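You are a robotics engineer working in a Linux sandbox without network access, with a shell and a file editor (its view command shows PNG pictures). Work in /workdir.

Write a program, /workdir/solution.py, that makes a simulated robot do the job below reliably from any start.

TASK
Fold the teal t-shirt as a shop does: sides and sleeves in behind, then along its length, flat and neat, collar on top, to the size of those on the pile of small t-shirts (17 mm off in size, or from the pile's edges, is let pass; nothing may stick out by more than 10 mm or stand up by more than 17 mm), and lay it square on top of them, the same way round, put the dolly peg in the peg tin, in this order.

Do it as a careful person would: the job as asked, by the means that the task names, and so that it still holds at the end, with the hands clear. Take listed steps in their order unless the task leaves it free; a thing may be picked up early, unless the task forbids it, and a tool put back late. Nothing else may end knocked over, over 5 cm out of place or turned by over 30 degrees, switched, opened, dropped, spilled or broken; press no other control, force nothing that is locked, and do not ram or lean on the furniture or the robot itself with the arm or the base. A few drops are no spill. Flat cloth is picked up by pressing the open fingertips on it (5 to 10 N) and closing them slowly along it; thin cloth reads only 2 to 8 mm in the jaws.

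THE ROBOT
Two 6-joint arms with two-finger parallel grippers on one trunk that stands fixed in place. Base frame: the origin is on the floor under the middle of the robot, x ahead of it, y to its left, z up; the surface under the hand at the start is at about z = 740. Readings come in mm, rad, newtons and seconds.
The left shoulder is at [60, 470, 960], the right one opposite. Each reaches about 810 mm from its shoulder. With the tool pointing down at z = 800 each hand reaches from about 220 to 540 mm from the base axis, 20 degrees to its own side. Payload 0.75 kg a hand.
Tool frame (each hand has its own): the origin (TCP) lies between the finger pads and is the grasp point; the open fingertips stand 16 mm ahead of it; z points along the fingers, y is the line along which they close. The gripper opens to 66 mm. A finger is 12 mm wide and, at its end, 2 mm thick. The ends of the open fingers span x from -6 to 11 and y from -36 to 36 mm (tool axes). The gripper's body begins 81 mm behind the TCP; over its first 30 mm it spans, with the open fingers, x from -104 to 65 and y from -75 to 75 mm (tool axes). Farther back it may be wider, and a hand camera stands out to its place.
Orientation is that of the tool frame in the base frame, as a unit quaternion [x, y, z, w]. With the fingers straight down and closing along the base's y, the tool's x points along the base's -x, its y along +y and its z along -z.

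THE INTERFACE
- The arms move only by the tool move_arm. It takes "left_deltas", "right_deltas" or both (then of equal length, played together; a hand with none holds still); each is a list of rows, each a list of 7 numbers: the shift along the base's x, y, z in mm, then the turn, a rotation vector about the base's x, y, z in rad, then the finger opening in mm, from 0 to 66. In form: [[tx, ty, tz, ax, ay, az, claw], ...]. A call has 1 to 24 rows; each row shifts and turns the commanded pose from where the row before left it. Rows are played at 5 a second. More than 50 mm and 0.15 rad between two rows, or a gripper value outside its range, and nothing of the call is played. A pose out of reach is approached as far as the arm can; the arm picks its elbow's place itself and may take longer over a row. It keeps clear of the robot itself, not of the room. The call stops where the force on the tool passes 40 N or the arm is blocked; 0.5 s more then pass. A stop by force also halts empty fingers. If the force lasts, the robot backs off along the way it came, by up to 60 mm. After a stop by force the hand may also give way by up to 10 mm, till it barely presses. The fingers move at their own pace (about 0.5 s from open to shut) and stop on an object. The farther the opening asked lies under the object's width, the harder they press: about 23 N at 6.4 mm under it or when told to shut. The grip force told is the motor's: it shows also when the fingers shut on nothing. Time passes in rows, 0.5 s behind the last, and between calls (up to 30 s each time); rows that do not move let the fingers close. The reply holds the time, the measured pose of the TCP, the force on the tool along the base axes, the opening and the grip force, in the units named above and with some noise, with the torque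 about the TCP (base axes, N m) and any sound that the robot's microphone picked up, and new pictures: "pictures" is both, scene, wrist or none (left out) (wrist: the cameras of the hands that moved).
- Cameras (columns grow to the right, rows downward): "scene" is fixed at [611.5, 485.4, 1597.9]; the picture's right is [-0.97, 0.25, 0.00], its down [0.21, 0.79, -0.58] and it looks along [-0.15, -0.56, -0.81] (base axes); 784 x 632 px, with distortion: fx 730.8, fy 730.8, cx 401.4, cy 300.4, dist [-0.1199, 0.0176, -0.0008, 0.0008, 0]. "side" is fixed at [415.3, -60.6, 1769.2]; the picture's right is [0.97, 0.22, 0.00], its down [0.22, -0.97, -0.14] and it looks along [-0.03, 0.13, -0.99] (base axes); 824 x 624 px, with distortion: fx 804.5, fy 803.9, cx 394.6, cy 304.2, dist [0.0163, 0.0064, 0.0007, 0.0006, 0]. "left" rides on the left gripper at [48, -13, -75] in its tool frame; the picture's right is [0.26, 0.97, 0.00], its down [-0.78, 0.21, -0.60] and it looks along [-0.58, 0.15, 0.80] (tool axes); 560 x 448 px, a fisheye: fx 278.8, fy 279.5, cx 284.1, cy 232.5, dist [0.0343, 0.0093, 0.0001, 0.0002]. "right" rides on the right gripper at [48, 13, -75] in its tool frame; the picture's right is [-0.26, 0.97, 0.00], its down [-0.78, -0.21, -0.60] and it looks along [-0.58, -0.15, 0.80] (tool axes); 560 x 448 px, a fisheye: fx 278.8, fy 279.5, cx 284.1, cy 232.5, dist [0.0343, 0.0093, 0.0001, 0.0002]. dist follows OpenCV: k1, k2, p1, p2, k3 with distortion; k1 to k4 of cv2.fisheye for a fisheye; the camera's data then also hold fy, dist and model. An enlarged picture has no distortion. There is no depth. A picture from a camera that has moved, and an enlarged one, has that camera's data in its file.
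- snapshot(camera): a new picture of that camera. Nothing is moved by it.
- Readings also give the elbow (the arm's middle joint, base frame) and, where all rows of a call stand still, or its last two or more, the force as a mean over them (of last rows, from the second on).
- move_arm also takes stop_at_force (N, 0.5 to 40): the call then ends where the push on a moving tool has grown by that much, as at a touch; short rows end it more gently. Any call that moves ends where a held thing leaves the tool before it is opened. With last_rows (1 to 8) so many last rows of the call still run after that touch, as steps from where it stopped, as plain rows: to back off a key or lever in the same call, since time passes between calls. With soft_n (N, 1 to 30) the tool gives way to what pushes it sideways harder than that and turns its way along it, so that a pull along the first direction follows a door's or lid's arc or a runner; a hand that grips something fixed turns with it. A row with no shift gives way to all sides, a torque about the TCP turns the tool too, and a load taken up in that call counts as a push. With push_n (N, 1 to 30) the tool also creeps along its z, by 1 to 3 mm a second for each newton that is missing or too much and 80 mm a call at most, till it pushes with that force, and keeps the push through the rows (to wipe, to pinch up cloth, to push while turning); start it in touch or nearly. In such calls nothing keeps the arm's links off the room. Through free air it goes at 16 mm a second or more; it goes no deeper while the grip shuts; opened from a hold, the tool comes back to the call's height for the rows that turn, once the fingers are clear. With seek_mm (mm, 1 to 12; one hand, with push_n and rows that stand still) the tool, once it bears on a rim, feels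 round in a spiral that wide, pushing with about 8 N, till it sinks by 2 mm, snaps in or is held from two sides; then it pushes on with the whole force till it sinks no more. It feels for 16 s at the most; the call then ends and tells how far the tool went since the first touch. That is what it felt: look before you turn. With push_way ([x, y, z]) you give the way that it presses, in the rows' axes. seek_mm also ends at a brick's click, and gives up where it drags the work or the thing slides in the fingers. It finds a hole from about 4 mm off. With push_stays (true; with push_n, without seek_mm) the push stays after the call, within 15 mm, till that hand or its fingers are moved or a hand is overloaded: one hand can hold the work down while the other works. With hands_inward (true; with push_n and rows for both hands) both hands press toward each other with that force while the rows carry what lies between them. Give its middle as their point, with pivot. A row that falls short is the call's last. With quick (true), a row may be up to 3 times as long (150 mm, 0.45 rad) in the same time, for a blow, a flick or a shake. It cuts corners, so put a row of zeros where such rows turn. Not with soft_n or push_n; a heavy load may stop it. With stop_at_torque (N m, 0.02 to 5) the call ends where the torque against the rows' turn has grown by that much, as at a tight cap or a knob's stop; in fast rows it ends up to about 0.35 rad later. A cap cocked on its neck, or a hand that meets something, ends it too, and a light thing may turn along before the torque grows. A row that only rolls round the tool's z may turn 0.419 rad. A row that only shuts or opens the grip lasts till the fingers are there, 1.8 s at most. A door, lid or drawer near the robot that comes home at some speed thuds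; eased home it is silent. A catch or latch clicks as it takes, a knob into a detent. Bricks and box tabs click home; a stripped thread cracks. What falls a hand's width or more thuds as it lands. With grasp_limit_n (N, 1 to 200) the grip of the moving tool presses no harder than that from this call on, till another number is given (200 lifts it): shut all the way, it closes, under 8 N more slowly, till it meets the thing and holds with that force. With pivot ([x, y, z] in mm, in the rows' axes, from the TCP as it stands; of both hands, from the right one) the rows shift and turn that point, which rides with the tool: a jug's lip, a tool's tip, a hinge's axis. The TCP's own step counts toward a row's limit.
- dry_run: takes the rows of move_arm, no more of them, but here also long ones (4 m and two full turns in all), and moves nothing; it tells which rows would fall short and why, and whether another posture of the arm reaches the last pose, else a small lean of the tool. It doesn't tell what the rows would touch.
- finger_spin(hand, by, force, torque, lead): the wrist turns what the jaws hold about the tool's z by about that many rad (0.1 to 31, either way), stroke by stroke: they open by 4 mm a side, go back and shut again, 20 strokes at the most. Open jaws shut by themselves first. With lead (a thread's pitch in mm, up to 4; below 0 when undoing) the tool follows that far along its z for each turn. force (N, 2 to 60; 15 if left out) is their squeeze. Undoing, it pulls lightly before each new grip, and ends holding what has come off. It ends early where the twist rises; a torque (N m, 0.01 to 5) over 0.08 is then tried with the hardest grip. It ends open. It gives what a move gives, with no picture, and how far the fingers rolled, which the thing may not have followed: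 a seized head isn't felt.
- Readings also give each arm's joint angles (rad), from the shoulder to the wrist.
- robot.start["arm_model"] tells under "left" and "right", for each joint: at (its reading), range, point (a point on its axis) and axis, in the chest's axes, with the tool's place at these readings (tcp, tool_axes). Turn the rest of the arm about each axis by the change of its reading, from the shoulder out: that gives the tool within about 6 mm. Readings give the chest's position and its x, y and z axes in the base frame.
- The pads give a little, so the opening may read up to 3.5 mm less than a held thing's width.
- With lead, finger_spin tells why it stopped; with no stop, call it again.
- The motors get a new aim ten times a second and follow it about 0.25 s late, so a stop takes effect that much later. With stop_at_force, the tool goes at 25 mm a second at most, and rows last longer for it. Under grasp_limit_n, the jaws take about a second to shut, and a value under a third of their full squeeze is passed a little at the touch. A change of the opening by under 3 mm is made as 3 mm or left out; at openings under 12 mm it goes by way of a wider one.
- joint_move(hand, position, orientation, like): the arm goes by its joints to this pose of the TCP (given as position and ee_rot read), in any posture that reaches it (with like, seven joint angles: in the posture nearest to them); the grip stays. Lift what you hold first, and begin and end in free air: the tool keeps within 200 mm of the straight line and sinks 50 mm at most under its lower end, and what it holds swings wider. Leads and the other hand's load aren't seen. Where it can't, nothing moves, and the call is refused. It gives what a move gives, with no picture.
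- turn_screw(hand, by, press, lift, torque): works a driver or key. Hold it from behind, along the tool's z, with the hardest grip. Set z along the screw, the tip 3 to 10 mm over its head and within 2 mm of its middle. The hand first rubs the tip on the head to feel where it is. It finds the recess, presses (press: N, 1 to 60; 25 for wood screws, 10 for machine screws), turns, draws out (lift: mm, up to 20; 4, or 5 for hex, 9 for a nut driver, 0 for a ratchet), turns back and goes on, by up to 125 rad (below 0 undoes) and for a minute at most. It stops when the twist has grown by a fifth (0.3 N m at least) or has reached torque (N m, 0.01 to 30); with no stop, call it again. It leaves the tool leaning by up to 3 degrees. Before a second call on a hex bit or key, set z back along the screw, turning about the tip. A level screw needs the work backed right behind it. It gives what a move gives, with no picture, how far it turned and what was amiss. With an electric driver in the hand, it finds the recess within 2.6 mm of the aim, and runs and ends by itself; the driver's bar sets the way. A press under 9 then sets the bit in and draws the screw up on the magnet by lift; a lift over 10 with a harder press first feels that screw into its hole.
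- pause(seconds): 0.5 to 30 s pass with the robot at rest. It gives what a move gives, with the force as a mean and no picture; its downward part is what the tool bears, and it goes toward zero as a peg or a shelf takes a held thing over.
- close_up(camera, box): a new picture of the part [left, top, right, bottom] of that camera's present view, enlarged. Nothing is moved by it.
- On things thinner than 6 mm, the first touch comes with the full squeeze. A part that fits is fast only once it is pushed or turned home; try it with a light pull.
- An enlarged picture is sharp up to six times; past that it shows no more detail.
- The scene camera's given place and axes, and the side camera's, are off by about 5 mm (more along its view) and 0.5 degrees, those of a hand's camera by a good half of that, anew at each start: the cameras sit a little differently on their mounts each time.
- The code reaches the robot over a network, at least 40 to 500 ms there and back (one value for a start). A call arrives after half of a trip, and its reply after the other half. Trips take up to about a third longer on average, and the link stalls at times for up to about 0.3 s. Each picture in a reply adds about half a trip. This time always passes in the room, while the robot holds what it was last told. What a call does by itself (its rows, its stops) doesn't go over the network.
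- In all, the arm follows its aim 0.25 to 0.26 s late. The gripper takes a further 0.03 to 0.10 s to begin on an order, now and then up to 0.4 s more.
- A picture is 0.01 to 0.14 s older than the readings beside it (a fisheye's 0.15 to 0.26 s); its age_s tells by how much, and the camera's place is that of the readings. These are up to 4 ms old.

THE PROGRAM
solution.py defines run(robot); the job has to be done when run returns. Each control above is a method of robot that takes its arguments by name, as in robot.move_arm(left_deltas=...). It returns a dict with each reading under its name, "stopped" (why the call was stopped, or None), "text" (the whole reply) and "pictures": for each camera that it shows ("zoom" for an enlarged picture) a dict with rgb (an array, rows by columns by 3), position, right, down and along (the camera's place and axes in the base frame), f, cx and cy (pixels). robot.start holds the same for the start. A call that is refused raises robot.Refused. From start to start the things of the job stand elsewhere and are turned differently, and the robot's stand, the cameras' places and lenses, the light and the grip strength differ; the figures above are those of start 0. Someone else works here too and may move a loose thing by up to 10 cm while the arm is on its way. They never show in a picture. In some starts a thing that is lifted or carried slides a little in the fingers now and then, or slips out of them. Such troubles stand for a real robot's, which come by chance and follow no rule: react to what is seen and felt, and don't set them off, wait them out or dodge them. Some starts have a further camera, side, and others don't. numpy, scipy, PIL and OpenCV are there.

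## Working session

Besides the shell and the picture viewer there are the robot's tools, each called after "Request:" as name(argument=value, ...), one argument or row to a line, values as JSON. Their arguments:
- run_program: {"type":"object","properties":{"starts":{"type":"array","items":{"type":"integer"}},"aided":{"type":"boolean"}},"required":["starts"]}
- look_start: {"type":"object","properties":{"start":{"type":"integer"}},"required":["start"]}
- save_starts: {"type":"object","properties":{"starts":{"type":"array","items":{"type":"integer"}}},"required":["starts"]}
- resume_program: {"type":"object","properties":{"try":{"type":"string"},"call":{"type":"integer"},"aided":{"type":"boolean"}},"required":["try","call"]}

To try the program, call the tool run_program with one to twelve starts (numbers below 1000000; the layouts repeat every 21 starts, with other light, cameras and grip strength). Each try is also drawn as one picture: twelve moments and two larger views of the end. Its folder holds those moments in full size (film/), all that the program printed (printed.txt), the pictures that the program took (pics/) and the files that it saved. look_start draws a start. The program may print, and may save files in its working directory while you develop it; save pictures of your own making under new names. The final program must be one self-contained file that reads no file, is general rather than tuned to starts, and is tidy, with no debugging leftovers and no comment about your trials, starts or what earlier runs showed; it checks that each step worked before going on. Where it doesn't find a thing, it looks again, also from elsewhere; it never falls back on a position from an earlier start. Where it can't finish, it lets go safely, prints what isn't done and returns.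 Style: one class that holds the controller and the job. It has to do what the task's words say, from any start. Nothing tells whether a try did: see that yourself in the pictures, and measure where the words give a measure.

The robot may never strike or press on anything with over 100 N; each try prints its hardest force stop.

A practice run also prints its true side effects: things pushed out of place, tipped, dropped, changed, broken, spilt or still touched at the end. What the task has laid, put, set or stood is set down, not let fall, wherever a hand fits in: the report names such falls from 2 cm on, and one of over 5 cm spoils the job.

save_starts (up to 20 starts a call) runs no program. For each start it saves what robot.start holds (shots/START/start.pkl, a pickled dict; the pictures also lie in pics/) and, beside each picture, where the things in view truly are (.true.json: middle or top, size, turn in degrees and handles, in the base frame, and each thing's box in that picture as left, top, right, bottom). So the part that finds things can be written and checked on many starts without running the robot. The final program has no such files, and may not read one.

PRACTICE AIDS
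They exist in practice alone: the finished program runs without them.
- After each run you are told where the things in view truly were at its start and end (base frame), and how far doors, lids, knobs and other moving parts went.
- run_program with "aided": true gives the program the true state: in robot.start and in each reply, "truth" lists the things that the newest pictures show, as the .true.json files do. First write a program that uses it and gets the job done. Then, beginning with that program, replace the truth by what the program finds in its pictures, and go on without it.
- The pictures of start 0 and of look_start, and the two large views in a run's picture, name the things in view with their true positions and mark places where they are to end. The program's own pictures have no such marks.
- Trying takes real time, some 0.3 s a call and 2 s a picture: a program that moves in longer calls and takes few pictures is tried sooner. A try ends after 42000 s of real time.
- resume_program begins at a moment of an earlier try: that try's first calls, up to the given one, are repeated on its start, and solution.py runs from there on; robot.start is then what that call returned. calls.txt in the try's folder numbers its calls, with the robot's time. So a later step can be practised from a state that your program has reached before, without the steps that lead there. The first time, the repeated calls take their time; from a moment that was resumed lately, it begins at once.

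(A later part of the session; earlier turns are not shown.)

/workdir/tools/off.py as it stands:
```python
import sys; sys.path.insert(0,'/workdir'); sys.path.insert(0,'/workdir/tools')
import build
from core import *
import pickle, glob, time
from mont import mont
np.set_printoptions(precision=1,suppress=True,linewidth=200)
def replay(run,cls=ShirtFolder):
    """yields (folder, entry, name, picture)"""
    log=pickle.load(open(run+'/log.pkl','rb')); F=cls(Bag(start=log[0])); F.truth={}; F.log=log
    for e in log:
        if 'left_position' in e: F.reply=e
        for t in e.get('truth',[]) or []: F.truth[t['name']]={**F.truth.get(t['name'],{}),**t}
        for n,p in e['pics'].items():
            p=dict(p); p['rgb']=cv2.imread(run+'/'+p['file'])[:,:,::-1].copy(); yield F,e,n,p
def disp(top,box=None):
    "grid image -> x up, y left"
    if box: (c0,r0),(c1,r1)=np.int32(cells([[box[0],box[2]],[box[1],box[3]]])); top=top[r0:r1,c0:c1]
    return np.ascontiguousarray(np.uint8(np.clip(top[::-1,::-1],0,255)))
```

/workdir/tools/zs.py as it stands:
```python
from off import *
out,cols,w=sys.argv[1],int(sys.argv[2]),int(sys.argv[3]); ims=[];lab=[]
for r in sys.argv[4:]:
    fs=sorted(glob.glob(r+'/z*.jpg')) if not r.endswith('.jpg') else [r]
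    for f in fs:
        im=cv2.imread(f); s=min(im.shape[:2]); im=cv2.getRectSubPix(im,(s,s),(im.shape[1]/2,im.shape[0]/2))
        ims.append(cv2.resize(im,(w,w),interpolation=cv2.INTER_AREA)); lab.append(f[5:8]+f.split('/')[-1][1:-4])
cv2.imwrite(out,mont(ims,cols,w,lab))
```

Request:
run_program(
  starts=[85,86,87,88,89,90,91,92,94,95,96,98],
  aided=true,
)

```text
start 85: the program ran to its end; ended at 509 s after 219 calls; force stops 0; side effects: none; picture: runs/029_start85/film.png
truly, at the start (base frame, mm): teal t-shirt middle [397.0, -360.0, 766.0], its own corners (two of the hem, then the upper outer ends) [[414.0, -366.0, 741.0], [379.0, -309.0, 741.0], [357.0, -274.0, 745.0], [464.0, -432.0, 741.0]], the middle of its top edge [394.0, -245.0, 741.0], 24% lying open; dolly peg middle [321.0, -199.0, 747.0], turned -173.0 degrees; peg tin top [542.0, -46.0, 744.0], turned -109.0 degrees; peg tin middle [542.0, -46.0, 765.0], turned -109.0 degrees; folded orange t-shirt middle [374.0, -682.0, 792.0], turned -95.0 degrees; folded grey t-shirt middle [385.0, -688.0, 771.0], turned -94.0 degrees; folded yellow t-shirt middle [379.0, -684.0, 750.0], turned -96.0 degrees
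truly, at the end (base frame, mm): teal t-shirt middle [361.0, -678.0, 816.0], its own corners (two of the hem, then the upper outer ends) [[433.0, -586.0, 787.0], [444.0, -704.0, 811.0], [412.0, -595.0, 805.0], [389.0, -669.0, 812.0]], the middle of its top edge [474.0, -719.0, 804.0], 27% lying open; dolly peg middle [719.0, -415.0, 747.0], turned -119.0 degrees; peg tin top [803.0, -256.0, 744.0], turned -90.0 degrees; folded orange t-shirt middle [375.0, -682.0, 792.0], turned -95.0 degrees; folded grey t-shirt middle [385.0, -688.0, 771.0], turned -94.0 degrees; folded yellow t-shirt middle [379.0, -684.0, 750.0], turned -96.0 degrees

start 86: the program ran to its end; ended at 588 s after 279 calls; force stops 0; side effects: none; picture: runs/029_start86/film.png
truly, at the start (base frame, mm): teal t-shirt middle [391.0, -325.0, 766.0], its own corners (two of the hem, then the upper outer ends) [[408.0, -332.0, 741.0], [376.0, -274.0, 741.0], [355.0, -238.0, 745.0], [455.0, -401.0, 741.0]], the middle of its top edge [393.0, -211.0, 741.0], 24% lying open; dolly peg middle [284.0, 20.0, 747.0], turned 141.0 degrees; peg tin top [471.0, -41.0, 744.0], turned -91.0 degrees; peg tin middle [471.0, -41.0, 765.0], turned -91.0 degrees
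truly, at the end (base frame, mm): teal t-shirt middle [358.0, -714.0, 816.0], its own corners (two of the hem, then the upper outer ends) [[464.0, -674.0, 808.0], [416.0, -759.0, 809.0], [409.0, -653.0, 806.0], [421.0, -719.0, 811.0]], the middle of its top edge [446.0, -799.0, 804.0], 28% lying open; dolly peg middle [724.0, 257.0, 747.0], turned -105.0 degrees; peg tin top [799.0, -268.0, 744.0], turned -60.0 degrees; folded orange t-shirt middle [381.0, -717.0, 792.0], turned -117.0 degrees; folded grey t-shirt middle [387.0, -720.0, 771.0], turned -116.0 degrees; folded yellow t-shirt middle [384.0, -712.0, 750.0], turned -118.0 degrees

start 87: the program ran to its end; ended at 506 s after 237 calls; force stops 0; side effects: none; picture: runs/029_start87/film.png
truly, at the start (base frame, mm): teal t-shirt middle [487.0, -306.0, 766.0], its own corners (two of the hem, then the upper outer ends) [[503.0, -316.0, 741.0], [483.0, -252.0, 741.0], [469.0, -212.0, 745.0], [536.0, -392.0, 741.0]], the middle of its top edge [512.0, -193.0, 741.0], 24% lying open; dolly peg middle [481.0, -50.0, 747.0], turned -76.0 degrees; peg tin top [475.0, 106.0, 744.0], turned 43.0 degrees; peg tin middle [475.0, 106.0, 765.0], turned 43.0 degrees
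truly, at the end (base frame, mm): teal t-shirt middle [544.0, -586.0, 804.0], its own corners (two of the hem, then the upper outer ends) [[539.0, -455.0, 744.0], [649.0, -628.0, 811.0], [654.0, -582.0, 779.0], [551.0, -539.0, 821.0]], the middle of its top edge [603.0, -525.0, 773.0], 27% lying open; dolly peg middle [571.0, 276.0, 747.0], turned -90.0 degrees; peg tin top [771.0, 222.0, 744.0], turned 60.0 degrees; folded orange t-shirt middle [542.0, -646.0, 792.0], turned -59.0 degrees; folded grey t-shirt middle [551.0, -648.0, 771.0], turned -57.0 degrees; folded yellow t-shirt middle [544.0, -647.0, 750.0], turned -60.0 degrees

start 88: the program ran to its end; ended at 448 s after 213 calls; force stops 0; side effects: none; picture: runs/029_start88/film.png
truly, at the start (base frame, mm): teal t-shirt middle [440.0, -165.0, 766.0], its own corners (two of the hem, then the upper outer ends) [[458.0, -172.0, 741.0], [425.0, -114.0, 741.0], [403.0, -78.0, 745.0], [504.0, -240.0, 741.0]], the middle of its top edge [442.0, -51.0, 741.0], 24% lying open; dolly peg middle [240.0, 81.0, 747.0], turned -20.0 degrees; peg tin top [403.0, 161.0, 744.0], turned -61.0 degrees; peg tin middle [403.0, 161.0, 765.0], turned -61.0 degrees
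truly, at the end (base frame, mm): teal t-shirt middle [438.0, -587.0, 817.0], its own corners (two of the hem, then the upper outer ends) [[493.0, -457.0, 806.0], [493.0, -593.0, 837.0], [467.0, -585.0, 812.0], [475.0, -598.0, 806.0]], the middle of its top edge [486.0, -557.0, 826.0], 25% lying open; dolly peg middle [519.0, 354.0, 747.0], turned 89.0 degrees; peg tin top [741.0, 313.0, 744.0], turned -91.0 degrees; folded orange t-shirt middle [462.0, -579.0, 792.0], turned -68.0 degrees; folded grey t-shirt middle [472.0, -580.0, 771.0], turned -67.0 degrees; folded yellow t-shirt middle [465.0, -576.0, 750.0], turned -69.0 degrees

start 89: the program ran to its end; ended at 435 s after 204 calls; force stops 0; side effects: none; picture: runs/029_start89/film.png
truly, at the start (base frame, mm): teal t-shirt middle [335.0, -170.0, 766.0], its own corners (two of the hem, then the upper outer ends) [[351.0, -182.0, 741.0], [334.0, -117.0, 741.0], [324.0, -76.0, 745.0], [378.0, -260.0, 741.0]], the middle of its top edge [368.0, -60.0, 741.0], 24% lying open; dolly peg middle [325.0, 33.0, 747.0], turned 161.0 degrees; peg tin top [470.0, 115.0, 744.0], turned -88.0 degrees; peg tin middle [470.0, 115.0, 765.0], turned -88.0 degrees
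truly, at the end (base frame, mm): teal t-shirt middle [521.0, -668.0, 816.0], its own corners (two of the hem, then the upper outer ends) [[576.0, -594.0, 818.0], [631.0, -695.0, 809.0], [602.0, -601.0, 812.0], [521.0, -601.0, 818.0]], the middle of its top edge [616.0, -640.0, 816.0], 26% lying open; dolly peg middle [518.0, 361.0, 747.0], turned 89.0 degrees; peg tin top [740.0, 321.0, 744.0], turned -90.0 degrees; folded orange t-shirt middle [518.0, -666.0, 792.0], turned -69.0 degrees; folded grey t-shirt middle [529.0, -666.0, 771.0], turned -68.0 degrees; folded yellow t-shirt middle [521.0, -662.0, 750.0], turned -70.0 degrees

start 90: the program ran to its end; ended at 492 s after 237 calls; force stops 0; side effects: none; picture: runs/029_start90/film.png
truly, at the start (base frame, mm): teal t-shirt middle [494.0, -134.0, 766.0], its own corners (two of the hem, then the upper outer ends) [[512.0, -139.0, 741.0], [475.0, -84.0, 741.0], [451.0, -49.0, 745.0], [564.0, -204.0, 741.0]], the middle of its top edge [488.0, -19.0, 741.0], 24% lying open; dolly peg middle [295.0, 24.0, 747.0], turned -158.0 degrees; peg tin top [654.0, 105.0, 744.0], turned -112.0 degrees; peg tin middle [654.0, 105.0, 765.0], turned -112.0 degrees
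truly, at the end (base frame, mm): teal t-shirt middle [513.0, -500.0, 816.0], its own corners (two of the hem, then the upper outer ends) [[620.0, -471.0, 804.0], [577.0, -488.0, 808.0], [522.0, -396.0, 807.0], [548.0, -472.0, 815.0]], the middle of its top edge [605.0, -591.0, 811.0], 25% lying open; dolly peg middle [464.0, 382.0, 747.0], turned -60.0 degrees; peg tin top [681.0, 347.0, 744.0], turned -120.0 degrees; folded orange t-shirt middle [540.0, -505.0, 792.0], turned -107.0 degrees; folded grey t-shirt middle [549.0, -513.0, 771.0], turned -106.0 degrees

start 91: the program ran to its end; ended at 459 s after 215 calls; force stops 0; side effects: none; picture: runs/029_start91/film.png
truly, at the start (base frame, mm): teal t-shirt middle [522.0, -88.0, 766.0], its own corners (two of the hem, then the upper outer ends) [[540.0, -91.0, 741.0], [495.0, -42.0, 741.0], [465.0, -12.0, 745.0], [602.0, -146.0, 741.0]], the middle of its top edge [496.0, 24.0, 741.0], 24% lying open; dolly peg middle [338.0, 143.0, 747.0], turned 146.0 degrees; peg tin top [586.0, 206.0, 744.0], turned -104.0 degrees; peg tin middle [586.0, 206.0, 765.0], turned -104.0 degrees
truly, at the end (base frame, mm): teal t-shirt middle [502.0, -618.0, 815.0], its own corners (two of the hem, then the upper outer ends) [[560.0, -535.0, 811.0], [599.0, -618.0, 807.0], [534.0, -543.0, 805.0], [524.0, -563.0, 818.0]], the middle of its top edge [610.0, -590.0, 804.0], 27% lying open; dolly peg middle [382.0, 403.0, 747.0], turned 180.0 degrees; peg tin top [563.0, 403.0, 744.0], turned 105.0 degrees; folded orange t-shirt middle [509.0, -618.0, 792.0], turned -68.0 degrees; folded grey t-shirt middle [519.0, -620.0, 771.0], turned -67.0 degrees; folded yellow t-shirt middle [512.0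, -615.0, 750.0], turned -69.0 degrees; peg tin middle [563.0, 403.0, 765.0], turned 105.0 degrees

start 92: the program ran to its end; ended at 424 s after 211 calls; force stops 0; side effects: none; picture: runs/029_start92/film.png
truly, at the start (base frame, mm): teal t-shirt middle [554.0, -115.0, 766.0], its own corners (two of the hem, then the upper outer ends) [[572.0, -119.0, 741.0], [533.0, -65.0, 741.0], [508.0, -31.0, 745.0], [626.0, -182.0, 741.0]], the middle of its top edge [543.0, 0.0, 741.0], 24% lying open; dolly peg middle [349.0, 39.0, 747.0], turned -44.0 degrees; peg tin top [552.0, 132.0, 744.0], turned -80.0 degrees; peg tin middle [552.0, 132.0, 765.0], turned -80.0 degrees
truly, at the end (base frame, mm): teal t-shirt middle [534.0, -677.0, 817.0], its own corners (two of the hem, then the upper outer ends) [[629.0, -606.0, 808.0], [617.0, -711.0, 811.0], [564.0, -592.0, 803.0], [541.0, -643.0, 817.0]], the middle of its top edge [644.0, -726.0, 804.0], 26% lying open; dolly peg middle [537.0, 343.0, 747.0], turned -90.0 degrees; peg tin top [762.0, 282.0, 744.0], turned -135.0 degrees; folded orange t-shirt middle [549.0, -680.0, 792.0], turned -94.0 degrees; folded grey t-shirt middle [559.0, -684.0, 771.0], turned -93.0 degrees; folded yellow t-shirt middle [553.0, -681.0, 750.0], turned -95.0 degrees

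start 94: the program ran to its end; ended at 375 s after 179 calls; force stops 0; side effects: none; picture: runs/029_start94/film.png
truly, at the start (base frame, mm): teal t-shirt middle [408.0, -205.0, 766.0], its own corners (two of the hem, then the upper outer ends) [[425.0, -212.0, 741.0], [396.0, -153.0, 741.0], [376.0, -115.0, 745.0], [469.0, -283.0, 741.0]], the middle of its top edge [416.0, -90.0, 741.0], 24% lying open; dolly peg middle [353.0, 100.0, 747.0], turned 126.0 degrees; peg tin top [545.0, 59.0, 744.0], turned -64.0 degrees; peg tin middle [545.0, 59.0, 765.0], turned -64.0 degrees
truly, at the end (base frame, mm): teal t-shirt middle [459.0, -18.0, 754.0], its own corners (two of the hem, then the upper outer ends) [[425.0, -122.0, 763.0], [524.0, -96.0, 748.0], [497.0, -23.0, 763.0], [439.0, -73.0, 750.0]], the middle of its top edge [504.0, -120.0, 743.0], 28% lying open; dolly peg middle [521.0, 354.0, 747.0], turned 89.0 degrees; peg tin top [742.0, 316.0, 744.0], turned -91.0 degrees; folded orange t-shirt middle [382.0, -621.0, 792.0], turned -66.0 degrees; folded grey t-shirt middle [392.0, -623.0, 771.0], turned -65.0 degrees; folded yellow t-shirt middle [384.0, -618.0, 750.0], turned -68.0 degrees

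start 95: the program ran to its end; ended at 477 s after 233 calls; force stops 0; side effects: none; picture: runs/029_start95/film.png
truly, at the start (base frame, mm): teal t-shirt middle [509.0, -184.0, 766.0], its own corners (two of the hem, then the upper outer ends) [[527.0, -191.0, 741.0], [493.0, -133.0, 741.0], [471.0, -97.0, 745.0], [575.0, -258.0, 741.0]], the middle of its top edge [508.0, -69.0, 741.0], 24% lying open; dolly peg middle [326.0, 35.0, 747.0], turned 125.0 degrees; peg tin top [488.0, 86.0, 744.0], turned -108.0 degrees; peg tin middle [488.0, 86.0, 765.0], turned -108.0 degrees
truly, at the end (base frame, mm): teal t-shirt middle [475.0, -638.0, 817.0], its own corners (two of the hem, then the upper outer ends) [[568.0, -604.0, 804.0], [518.0, -640.0, 811.0], [506.0, -559.0, 764.0], [503.0, -671.0, 817.0]], the middle of its top edge [586.0, -691.0, 818.0], 23% lying open; dolly peg middle [584.0, 299.0, 747.0], turned -106.0 degrees; peg tin top [776.0, 225.0, 744.0], turned -135.0 degrees; folded orange t-shirt middle [492.0, -664.0, 792.0], turned -90.0 degrees; folded grey t-shirt middle [505.0, -665.0, 771.0], turned -89.0 degrees; folded yellow t-shirt middle [496.0, -661.0, 750.0], turned -91.0 degrees

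start 96: the program ran to its end; ended at 512 s after 201 calls; force stops 0; side effects: none; picture: runs/029_start96/film.png
truly, at the start (base frame, mm): teal t-shirt middle [408.0, -40.0, 766.0], its own corners (two of the hem, then the upper outer ends) [[427.0, -41.0, 741.0], [379.0, 5.0, 741.0], [348.0, 33.0, 745.0], [492.0, -92.0, 741.0]], the middle of its top edge [376.0, 71.0, 741.0], 24% lying open; dolly peg middle [336.0, 236.0, 747.0], turned 1.0 degrees; peg tin top [575.0, 234.0, 744.0], turned -88.0 degrees; peg tin middle [575.0, 234.0, 765.0], turned -88.0 degrees
truly, at the end (base frame, mm): teal t-shirt middle [523.0, -564.0, 816.0], its own corners (two of the hem, then the upper outer ends) [[548.0, -467.0, 808.0], [627.0, -553.0, 817.0], [584.0, -476.0, 803.0], [501.0, -518.0, 811.0]], the middle of its top edge [622.0, -547.0, 818.0], 25% lying open; dolly peg middle [376.0, 405.0, 747.0], turned 0.0 degrees; peg tin top [558.0, 407.0, 744.0], turned 75.0 degrees; folded orange t-shirt middle [520.0, -560.0, 792.0], turned -72.0 degrees; folded grey t-shirt middle [531.0, -559.0, 771.0], turned -71.0 degrees; folded yellow t-shirt middle [523.0, -553.0, 750.0], turned -74.0 degrees; peg tin middle [558.0, 407.0, 765.0], turned 75.0 degrees

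start 98: the program ran to its end; ended at 465 s after 229 calls; force stops 0; side effects: none; picture: runs/029_start98/film.png
truly, at the start (base frame, mm): teal t-shirt middle [496.0, -243.0, 766.0], its own corners (two of the hem, then the upper outer ends) [[512.0, -253.0, 741.0], [491.0, -190.0, 741.0], [477.0, -150.0, 745.0], [545.0, -329.0, 741.0]], the middle of its top edge [519.0, -131.0, 741.0], 24% lying open; dolly peg middle [291.0, -88.0, 747.0], turned 136.0 degrees; peg tin top [467.0, 6.0, 744.0], turned -85.0 degrees; peg tin middle [467.0, 6.0, 765.0], turned -85.0 degrees; folded orange t-shirt middle [434.0, -634.0, 792.0], turned -84.0 degrees; folded grey t-shirt middle [447.0, -630.0, 771.0], turned -83.0 degrees; folded yellow t-shirt middle [440.0, -627.0, 750.0], turned -85.0 degrees
truly, at the end (base frame, mm): teal t-shirt middle [429.0, -633.0, 815.0], its own corners (two of the hem, then the upper outer ends) [[512.0, -559.0, 805.0], [481.0, -646.0, 810.0], [459.0, -555.0, 803.0], [415.0, -657.0, 817.0]], the middle of its top edge [549.0, -650.0, 804.0], 28% lying open; dolly peg middle [562.0, 315.0, 747.0], turned -91.0 degrees; peg tin top [773.0, 239.0, 744.0], turned -136.0 degrees; folded orange t-shirt middle [434.0, -634.0, 792.0], turned -84.0 degrees; folded grey t-shirt middle [447.0, -630.0, 771.0], turned -83.0 degrees; folded yellow t-shirt middle [440.0, -627.0, 750.0], turned -85.0 degrees
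```

```bash
cd /workdir; for r in runs/029*; do echo "$r $(head -1 $r/out.txt | sed 's/.*taper//' | tr -d "',:" | cut -c1-130)"; echo "    " $(grep '^FIT.*sleeve' $r/out.txt | sed 's/\[[^]]*\]//g' | awk '{printf "%s/%d ",$3,$6/100}') "| z" $(grep '^==' $r/out.txt | awk '{printf "%.0f ",$NF-740}'); grep 'REPORT\|!!\|Error' $r/out.txt | sed 's/REPORT//; s/\.0//g; s/\. / /g; s/  */ /g' | cut -c1-170; done; rm -f view/z1.png; python tools/zs.py view/z1.png 7 280 runs/029_start8[5-7] runs/029_start89 runs/029_start9[01]
```

```text
runs/029_start85  8 apart 0 pull False face 1.5707963267948966 scoop 32 along 0 bulge 0.25 drag 10 back 0 step 40}
     0.231/0 0.267/0 0.769/32 0.929/56 | z 73 63 35 31 36 46 46 44
 folded com [-7 6.] neck [111 20.] [[-97, -77], [91, -82], [103, 103], [-104, 89]] z 12 44 slab [374, -682] -95
 laid com [-13 1.] neck [100 -31.] [[-105, -72], [120, -83], [60, 106], [-97, 65]] z 18 64 slab [375, -682] -95
 patted com [-15 1.] neck [100 -31.] [[-108, -74], [120, -83], [60, 107], [-110, 66]] z 14 43 slab [375, -682] -95
 stroked com [-14 3.] neck [102 -28.] [[-108, -74], [120, -81], [60, 106], [-110, 69]] z 14 42 slab [375, -682] -95
runs/029_start86  8 apart 0 pull True face 1.5707963267948966 scoop 50 along 0 bulge 0.25 drag 10 back 0 step 40}
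     0.236/0 0.254/0 0.776/30 0.914/30 0.905/31 0.910/44 0.917/54 | z 73 65 36 35 31 32 28 37 48 52 48
 folded com [-12 -3.] neck [111 9.] [[-109, -103], [85, -102], [113, 85], [-102, 89]] z 12 48 slab [380, -717] -117
 laid com [-24 -11.] neck [ 89 -50.] [[-110, -109], [102, -103], [69, 69], [-120, 62]] z 15 49 slab [381, -717] -117
 !! ["right hand out of reach, approached as far as the arm can: row 11 (row 11: the arm can't take that pose from this posture; short by 15 mm and 087 rad)"]
 patted com [-24 -11.] neck [ 91 -51.] [[-111, -109], [102, -104], [71, 66], [-120, 62]] z 14 49 slab [381, -717] -117
 stroked com [-22 -8.] neck [ 95 -44.] [[-106, -109], [104, -101], [78, 76], [-119, 64]] z 14 45 slab [381, -717] -117
runs/029_start87  8 apart 5 pull False face 1.5707963267948966 scoop 50 along 15 bulge 0.25 drag 10 back 0 step 40}
     0.240/0 0.263/0 0.765/21 0.933/61 | z 73 65 46 33 52 50 61 60
 folded com [-19 -4.] neck [97 -8.] [[-118, -86], [83, -93], [114, 46], [-104, 83]] z 14 60 slab [544, -649] -59
 laid com [30 45.] neck [115 64.] [[-48, -38], [131, -80], [96, 163], [-79, 103]] z 6 49 slab [542, -646] -59
 !! ["right hand out of reach, approached as far as the arm can: row 14 (row 14: the arm can't take that pose from this posture; short by 4 mm and 0.105 rad)"]
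 patted com [30 44.] neck [118 66.] [[-51, -38], [130, -81], [96, 163], [-78, 104]] z 4 39 slab [542, -646] -59
 stroked com [33 50.] neck [115 72.] [[-46, -30], [131, -75], [96, 165], [-76, 108]] z 2 42 slab [542, -646] -59
runs/029_start88  8 apart 5 pull True face 3.141592653589793 scoop 70 along 0 bulge 0.25 drag 10 back 0 step 40}
     0.238/0 0.722/4 0.927/60 0.932/75 | z 73 41 24 23 30 40 46 47
 !! ["right hand out of reach, approached as far as the arm can: row 15 (row 15: the arm can't take that pose from this posture; short by 8 mm and 087 rad)"]
 !! ["right hand out of reach, approached as far as the arm can: row 1 (row 1: the arm can't take that pose from this posture; short by 11 mm and 0.105 rad)"]
 folded com [-7 3.] neck [107 4.] [[-114, -76], [71, -93], [115, 82], [-68, 92]] z 13 47 slab [462, -579] -68
 laid com [-27 0.] neck [23 -4.] [[-114, -90], [54, -55], [73, 96], [-126, 65]] z 18 68 slab [462, -579] -68
 !! ["right hand out of reach, approached as far as the arm can: row 13 (row 13: the arm can't take that pose from this posture; short by 13 mm and 0.122 rad)"]
 patted com [-26 -0.] neck [25 1.] [[-114, -90], [65, -61], [74, 98], [-126, 66]] z 15 59 slab [462, -579] -68
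 stroked com [-25 2.] neck [30 11.] [[-112, -90], [66, -61], [74, 102], [-127, 67]] z 15 49 slab [462, -579] -68
runs/029_start89  8 apart 0 pull False face 1.5707963267948966 scoop 32 along 15 bulge 0.15 drag 10 back 0 step 40}
     0.273/0 0.717/3 0.921/47 | z 73 40 28 31 36 51 50
 folded com [-11 -0.] neck [104 1.] [[-108, -77], [90, -81], [92, 90], [-100, 85]] z 13 50 slab [518, -666] -69
 laid com [ 1 -5.] neck [ 96 -14.] [[-91, -76], [108, -108], [84, 69], [-108, 53]] z 16 42 slab [518, -666] -69
 patted com [ 0 -4.] neck [ 98 -14.] [[-91, -76], [107, -107], [85, 69], [-111, 56]] z 14 41 slab [518, -666] -69
 stroked com [ 2 -3.] neck [101 -11.] [[-91, -74], [107, -105], [89, 77], [-111, 58]] z 14 39 slab [518, -666] -69
runs/029_start90  8 apart 0 pull True face 1.5707963267948966 scoop 50 along 0 bulge 0.35 drag 10 back 0 step 40}
     0.225/0 0.729/14 0.899/45 0.905/47 0.910/57 | z 73 44 32 25 23 38 37 47 44
 folded com [-7 4.] neck [114 18.] [[-104, -89], [94, -87], [117, 92], [-95, 92]] z 13 44 slab [540, -505] -107
 laid com [-30 -6.] neck [ 86 -65.] [[-123, -91], [84, -84], [58, 74], [-91, 77]] z 16 48 slab [540, -505] -107
 !! ["right hand out of reach, approached as far as the arm can: row 13 (row 13: the arm can't take that pose from this posture; short by 16 mm and 0.105 rad)"]
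 patted com [-29 -5.] neck [ 86 -66.] [[-122, -91], [85, -85], [58, 76], [-109, 64]] z 14 38 slab [540, -505] -107
 stroked com [-27 -3.] neck [ 87 -63.] [[-122, -91], [86, -82], [86, 51], [-108, 66]] z 14 38 slab [540, -505] -107
runs/029_start91  8 apart 5 pull False face 1.5707963267948966 scoop 50 along 0 bulge 0.25 drag 10 back 12 step 40}
     0.227/0 0.706/9 0.913/50 | z 73 38 25 36 35 50 54
 folded com [-11 0.] neck [103 12.] [[-105, -83], [94, -84], [97, 94], [-100, 85]] z 12 54 slab [509, -619] -68
 laid com [-7 1.] neck [ 99 -15.] [[-102, -71], [101, -98], [90, 79], [-105, 77]] z 15 41 slab [509, -618] -68
 !! ["right hand out of reach, approached as far as the arm can: row 13 (row 13: the arm can't take that pose from this posture; short by 13 mm and 0.122 rad)"]
 patted com [-8 1.] neck [101 -16.] [[-104, -72], [100, -99], [91, 79], [-106, 77]] z 13 38 slab [509, -618] -68
 stroked com [-6 3.] neck [104 -12.] [[-103, -73], [100, -99], [89, 84], [-105, 78]] z 13 35 slab [509, -618] -68
runs/029_start92  8 apart 5 pull True face 1.5707963267948966 scoop 42 along 0 bulge 0.15 drag 25 back 0 step 40}
     0.230/0 0.724/1 0.931/60 0.932/78 | z 73 43 28 27 48 46 51 51
 folded com [-8 3.] neck [111 26.] [[-106, -82], [88, -83], [126, 80], [-106, 80]] z 13 51 slab [549, -680] -94
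 laid com [-16 -0.] neck [ 95 -41.] [[-104, -75], [105, -96], [68, 94], [-116, 64]] z 17 54 slab [549, -680] -94
 !! ["right hand out of reach, approached as far as the arm can: row 14 (row 14: the arm can't take that pose from this posture; short by 15 mm and 0.14 rad)"]
 patted com [-17 -0.] neck [ 95 -42.] [[-104, -76], [105, -97], [68, 95], [-116, 67]] z 15 45 slab [549, -680] -94
 stroked com [-15 2.] neck [ 98 -39.] [[-102, -73], [105, -94], [70, 102], [-114, 70]] z 15 47 slab [549, -680] -94
runs/029_start94  8 apart 0 pull False face 3.141592653589793 scoop 58 along 0 bulge 0.25 drag 10 back 0 step 40}
     0.239/0 0.760/15 0.927/47 | z 73 38 35 33 39 54 48
 !! ['left hand out of reach, approached as far as the arm can: row 2 (row 2: the arm would meet the other arm; short by 14 mm and 0 rad)']
 !! ['left hand out of reach, approached as far as the arm can: row 1 (row 1: the arm would meet the other arm; short by 21 mm and 017 rad)']
 !! ["right hand out of reach, approached as far as the arm can: row 14 (row 14: the arm can't take that pose from this posture; short by 4 mm and 035 rad)"]
 !! ["right hand out of reach, approached as far as the arm can: row 1 (row 1: the arm can't take that pose from this posture; short by 10 mm and 087 rad)"]
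 !! ["right hand out of reach, approached as far as the arm can: row 1 (row 1: the arm can't take that pose from this posture; short by 12 mm and 0.105 rad)"]
 folded com [-8 4.] neck [ 28 -102.] [[-71, -96], [101, -84], [59, 94], [-121, 76]] z 14 48 slab [382, -621] -66
 !! ['right hand out of reach, approached as far as the arm can: row 21 (row 21: joint 2, 5 at its end (1 is at the shoulder); short by 21 mm and 0.122 rad)']
 !! ['right hand out of reach, approached as far as the arm can: row 3 (row 3: joint 5 at its end (1 is at the shoulder); short by 25 mm and 0 rad)']
 !! ['right hand out of reach, approached as far as the arm can: row 13 (row 13: joint 2, 5 at its end (1 is at the shoulder); short by 14 mm and 0.105 rad)']
runs/029_start95  8 apart 0 pull True face 1.5707963267948966 scoop 62 along 0 bulge 0.25 drag 10 back 0 step 40}
     0.227/0 0.687/11 0.920/61 0.921/75 | z 73 53 26 24 35 54 51 50
 !! ["left hand out of reach, approached as far as the arm can: row 7 (row 7: the arm can't take that pose from this posture; short by 32 mm and 035 rad)"]
 !! ['left hand out of reach, approached as far as the arm can: row 3 (row 3: joint 4 at its end (1 is at the shoulder); short by 18 mm and 087 rad)']
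 !! ['left hand out of reach, approached as far as the arm can: row 3 (row 3: the arm would meet the other arm; short by 28 mm and 0.122 rad)']
 folded com [-9 1.] neck [113 17.] [[-101, -86], [91, -85], [132, 68], [-97, 91]] z 13 50 slab [492, -664] -90
 laid com [-21 20.] neck [ 88 -36.] [[-119, -56], [97, -64], [75, 78], [-111, 77]] z 17 47 slab [492, -664] -90
 !! ["right hand out of reach, approached as far as the arm can: row 14 (row 14: the arm can't take that pose from this posture; short by 9 mm and 0.122 rad)"]
 patted com [-22 19.] neck [ 89 -35.] [[-120, -58], [101, -63], [75, 77], [-114, 76]] z 15 41 slab [492, -664] -90
 stroked com [-17 26.] neck [ 94 -27.] [[-115, -54], [104, -59], [82, 85], [-107, 86]] z 15 41 slab [492, -664] -90
runs/029_start96  8 apart 5 pull False face 1.5707963267948966 scoop 42 along 28 bulge 0.25 drag 10 back 0 step 40}
     0.232/0 0.778/13 0.925/56 | z 73 31 28 33 45 64 47
 !! ['left hand out of reach, approached as far as the arm can: row 1 (row 1: the arm would meet the other arm; short by 4 mm and 0 rad)']
 !! ['left hand out of reach, approached as far as the arm can: row 1 (row 1: the arm would meet the other arm; short by 31 mm and 017 rad)']
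 folded com [-11 6.] neck [100 16.] [[-91, -91], [65, -101], [94, 107], [-107, 90]] z 12 47 slab [519, -560] -72
 laid com [ -1 -11.] neck [ 95 -30.] [[-86, -83], [109, -105], [56, 102], [-102, 47]] z 17 57 slab [520, -560] -72
 !! ["right hand out of reach, approached as far as the arm can: row 13 (row 13: the arm can't take that pose from this posture; short by 17 mm and 087 rad)"]
 patted com [ -1 -10.] neck [ 96 -29.] [[-87, -85], [109, -105], [55, 103], [-106, 49]] z 14 40 slab [520, -560] -72
 stroked com [ 2 -5.] neck [101 -19.] [[-84, -80], [110, -100], [56, 110], [-102, 57]] z 14 43 slab [520, -560] -72
runs/029_start98  8 apart 5 pull True face 1.5707963267948966 scoop 42 along 10 bulge 0.25 drag 0 back 12 step 40}
     0.235/0 0.246/0 0.763/16 0.931/53 0.932/63 | z 73 67 35 25 22 32 41 42 38
 folded com [-16 6.] neck [94 35.] [[-95, -90], [105, -87], [74, 117], [-116, 83]] z 12 38 slab [434, -634] -84
 laid com [-7 -3.] neck [108 -34.] [[-115, -56], [112, -101], [98, 82], [-81, 77]] z 16 56 slab [434, -634] -84
 !! ["right hand out of reach, approached as far as the arm can: row 13 (row 13: the arm can't take that pose from this posture; short by 8 mm and 0.105 rad)"]
 patted com [-7 -3.] neck [109 -36.] [[-116, -57], [112, -102], [98, 84], [-89, 77]] z 13 39 slab [434, -634] -84
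 stroked com [-5 2.] neck [113 -28.] [[-114, -54], [114, -95], [110, 78], [-88, 83]] z 13 47 slab [434, -634] -84
```

View /workdir/view/z1.png

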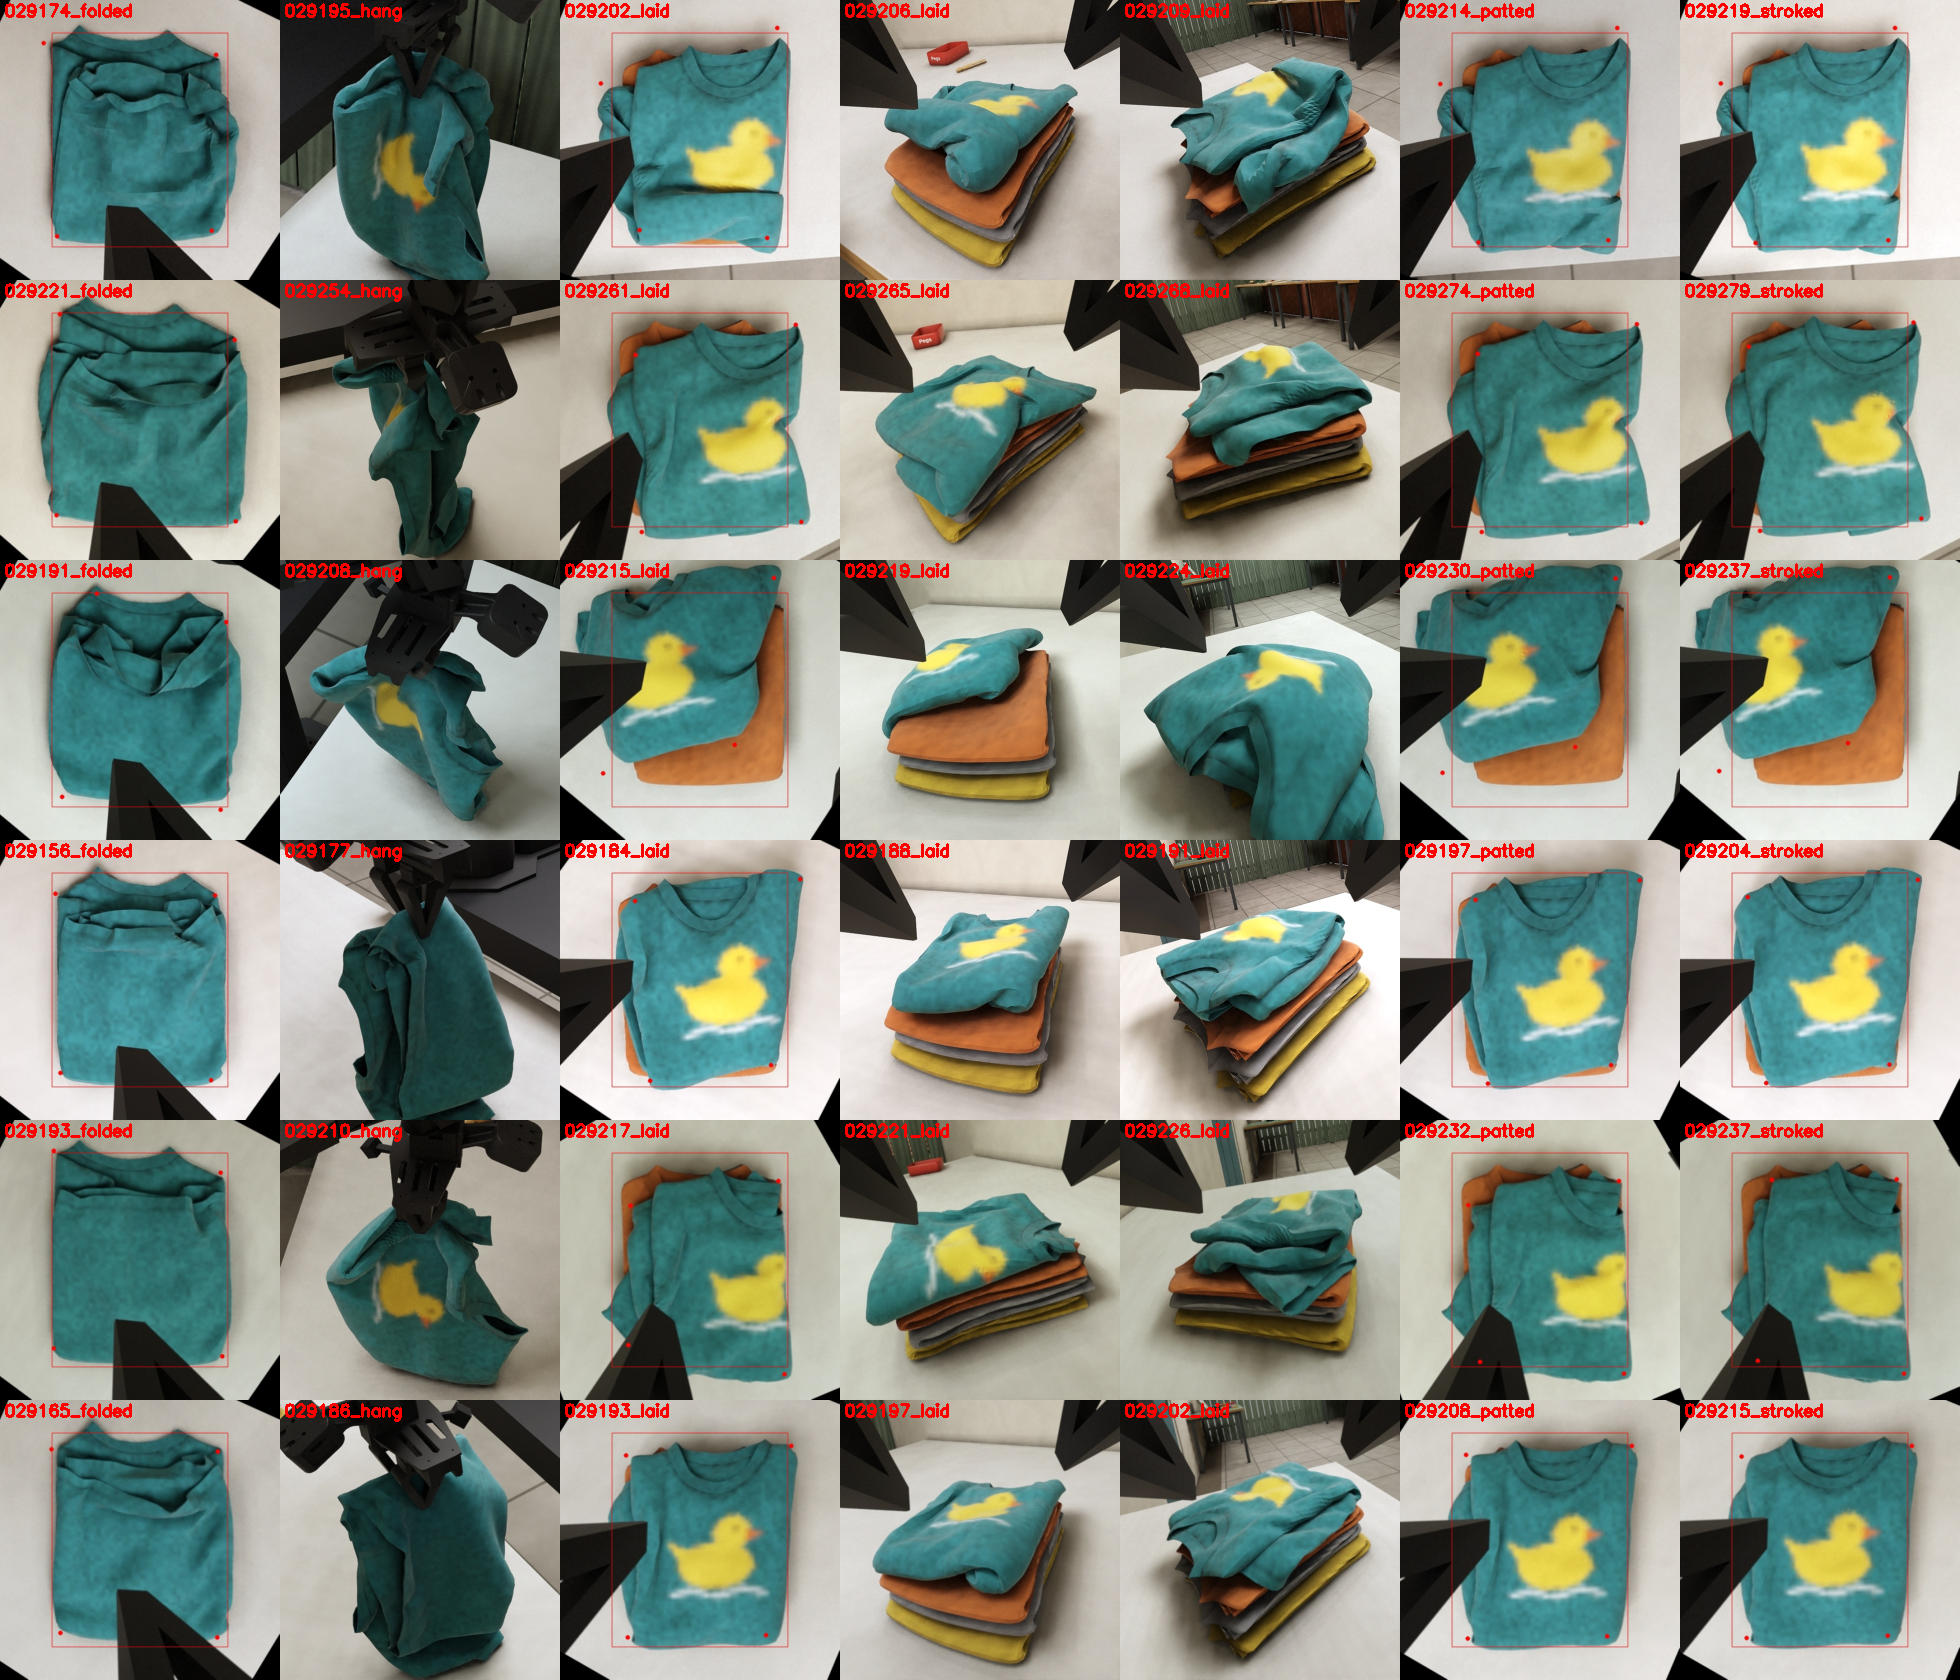

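```bash
cd /workdir && rm -f view/z1.png; python tools/zs.py view/z1.png 5 300 $(for s in 92 95 96 98 88; do ls runs/029_start$s/z*.jpg | grep -v 'stroked\|patted' | head -5; done); grep 'job/stack\|stack/scoop' runs/029_start87/out.txt | cut -c1-150; grep -B2 '!!.*left' runs/029_start9[56]/out.txt | cut -c18-230; for r in runs/029*; do echo $r $(grep 'SIDES' $r/out.txt | tail -1 | sed 's/in old.*//') $(grep '^SQ' $r/out.txt | sed 's/.*size//'); done
```

```text
#203 stack/scoop t=410.7 real=20 r:[ 507. -114.  770.] t0.9 e=[0. 3. 3.] Fz=7 g=61.6
#204 stack/scoop t=413.0 real=27 r:[503. -65. 771.] t0.9 e=[ 0. -1. -1.] Fz=4 g=62.0
#205 stack/scoop t=414.8 real=68 r:[504. -68. 750.] t0.8 e=[1. 2. 3.] Fz=6 g=8.4
#206 job/stack t=417.9 real=126 r:[433. -95. 982.] t0.0 e=[0. 2. 1.] Fz=-4 g=8.0
#209 job/stack t=422.4 real=146 r:[ 637. -741.  980.] t-0.6 e=[-0.  1.  1.] Fz=-3 g=8.0
#210 job/stack t=425.8 real=140 r:[ 547. -606.  815.] t-1.3 e=[-3.  1.  3.] Fz=3 g=7.6
#211 job/stack t=428.5 real=88 r:[ 512. -550.  905.] t-1.3 e=[-0. -1. -0.] Fz=-6 g=23.6
out.txt-#34 bring/carry t=65.0 real=2 l:[440.  47. 774.] t0.8 e=[ 0. -4.  4.] Fz=6 g=2.6
out.txt-#35 bring/carry t=67.2 real=2 l:[579. 133. 782.] t0.8 e=[-141.  -77.   -2.] Fz=5 g=2.3
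out.txt:    !! ["left hand out of reach, approached as far as the arm can: row 7 (row 7: the arm can't take that pose from this posture; short by 32.0 mm and 0.035 rad)"]

out.txt-#37 carry/let_go t=70.0 real=1 l:[581. 133. 829.] t0.8 e=[ 2. -0. -6.] Fz=-6 g=15.5
out.txt-#38 look_from/travel t=71.2 real=1 l:[569. 140. 896.] t0.3 e=[ 37. -24. -92.] Fz=-5 g=65.7
out.txt:    !! ['left hand out of reach, approached as far as the arm can: row 3 (row 3: joint 4 at its end (1 is at the shoulder); short by 18.0 mm and 0.087 rad)']

out.txt-#146 fold_over/release t=266.1 real=50 l:[286. -56. 821.] t0.4 e=[ 2. -1.  2.] Fz=-6 g=39.6 r:[563.  -1. 842.] t0.7 e=[-0.  2.  1.] Fz=-5 g=39.6
out.txt-#147 look_from/travel t=267.9 real=10 l:[287. -56. 874.] t0.4 e=[-173. -271. -286.] Fz=-5 g=65.7 r:[562.  -2. 871.] t0.4 e=[ 102.  213. -289.] Fz=-6 g=39.6
out.txt:    !! ['left hand out of reach, approached as far as the arm can: row 3 (row 3: the arm would meet the other arm; short by 28.0 mm and 0.122 rad)']

out.txt-#114 fold_over/release t=278.9 real=70 l:[298. -63. 812.] t0.5 e=[ 1. -1. -0.] Fz=-5 g=39.4 r:[548. -29. 843.] t0.7 e=[-1.  0.  1.] Fz=-6 g=40.4
out.txt-#115 look_from/travel t=280.2 real=11 l:[298. -63. 837.] t0.4 e=[-162. -278. -323.] Fz=-5 g=39.4 r:[548. -29. 857.] t0.4 e=[  88.  186. -303.] Fz=-6 g=40.4
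out.txt:    !! ['left hand out of reach, approached as far as the arm can: row 1 (row 1: the arm would meet the other arm; short by 4.0 mm and 0.0 rad)']
out.txt-#116 travel/retreat t=281.9 real=1 l:[298. -64. 839.] t0.5 e=[ -0.  -1. -88.] Fz=-5 g=65.5
out.txt:    !! ['left hand out of reach, approached as far as the arm can: row 1 (row 1: the arm would meet the other arm; short by 31.0 mm and 0.017 rad)']
runs/029_start85 SIDES [82.4 92. ] [-75.9 -95.9] [424. 183.1] width 178.8 [221.9 191.9] width 186.0
runs/029_start86 SIDES [97.1 93.8] [-94. -96.2] [424.4 200.2] width 189.5 [236.3 214.5] width 208.0
runs/029_start87 SIDES [80.6 93.2] [-85.8 -91.6] [433.3 184.7] width 179.8 [230. 206.2] width 196.9
runs/029_start88 SIDES [94.8 88. ] [-94.5 -88.6] [431. 190.2] width 179.3 [233.6 192.4] width 181.9
runs/029_start89 SIDES [84.4 90.3] [-84. -91.2] [429.2 182. ] width 177.6 [227.4 184.9] width 181.0
runs/029_start90 SIDES [88.7 89. ] [-89.3 -89.2] [424.9 184.4] width 177.1 [227.1 185.6] width 182.4
runs/029_start91 SIDES [86.5 86. ] [-86.1 -87.1] [434.7 178.7] width 172.5 [227.4 185.8] width 180.9
runs/029_start92 SIDES [93.7 80.9] [-92.4 -86.1] [432. 186.1] width 171.1 [223.3 186.1] width 178.9
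runs/029_start94 SIDES [87.5 94.7] [ -86. -101.2] [431.6 196.5] width 189.8 [230.3 217.8] width 201.8
runs/029_start95 SIDES [90.7 92.5] [-89.5 -94.6] [422.2 189.9] width 185.1 [229.7 193.2] width 186.7
runs/029_start96 SIDES [90.2 93.2] [-89. -94.7] [430.3 190.4] width 185.1 [217.9 208.3] width 196.5
runs/029_start98 SIDES [88.7 89.8] [-88.6 -90.3] [432.8 185.4] width 179.0 [219.1 230.9] width 214.0
```

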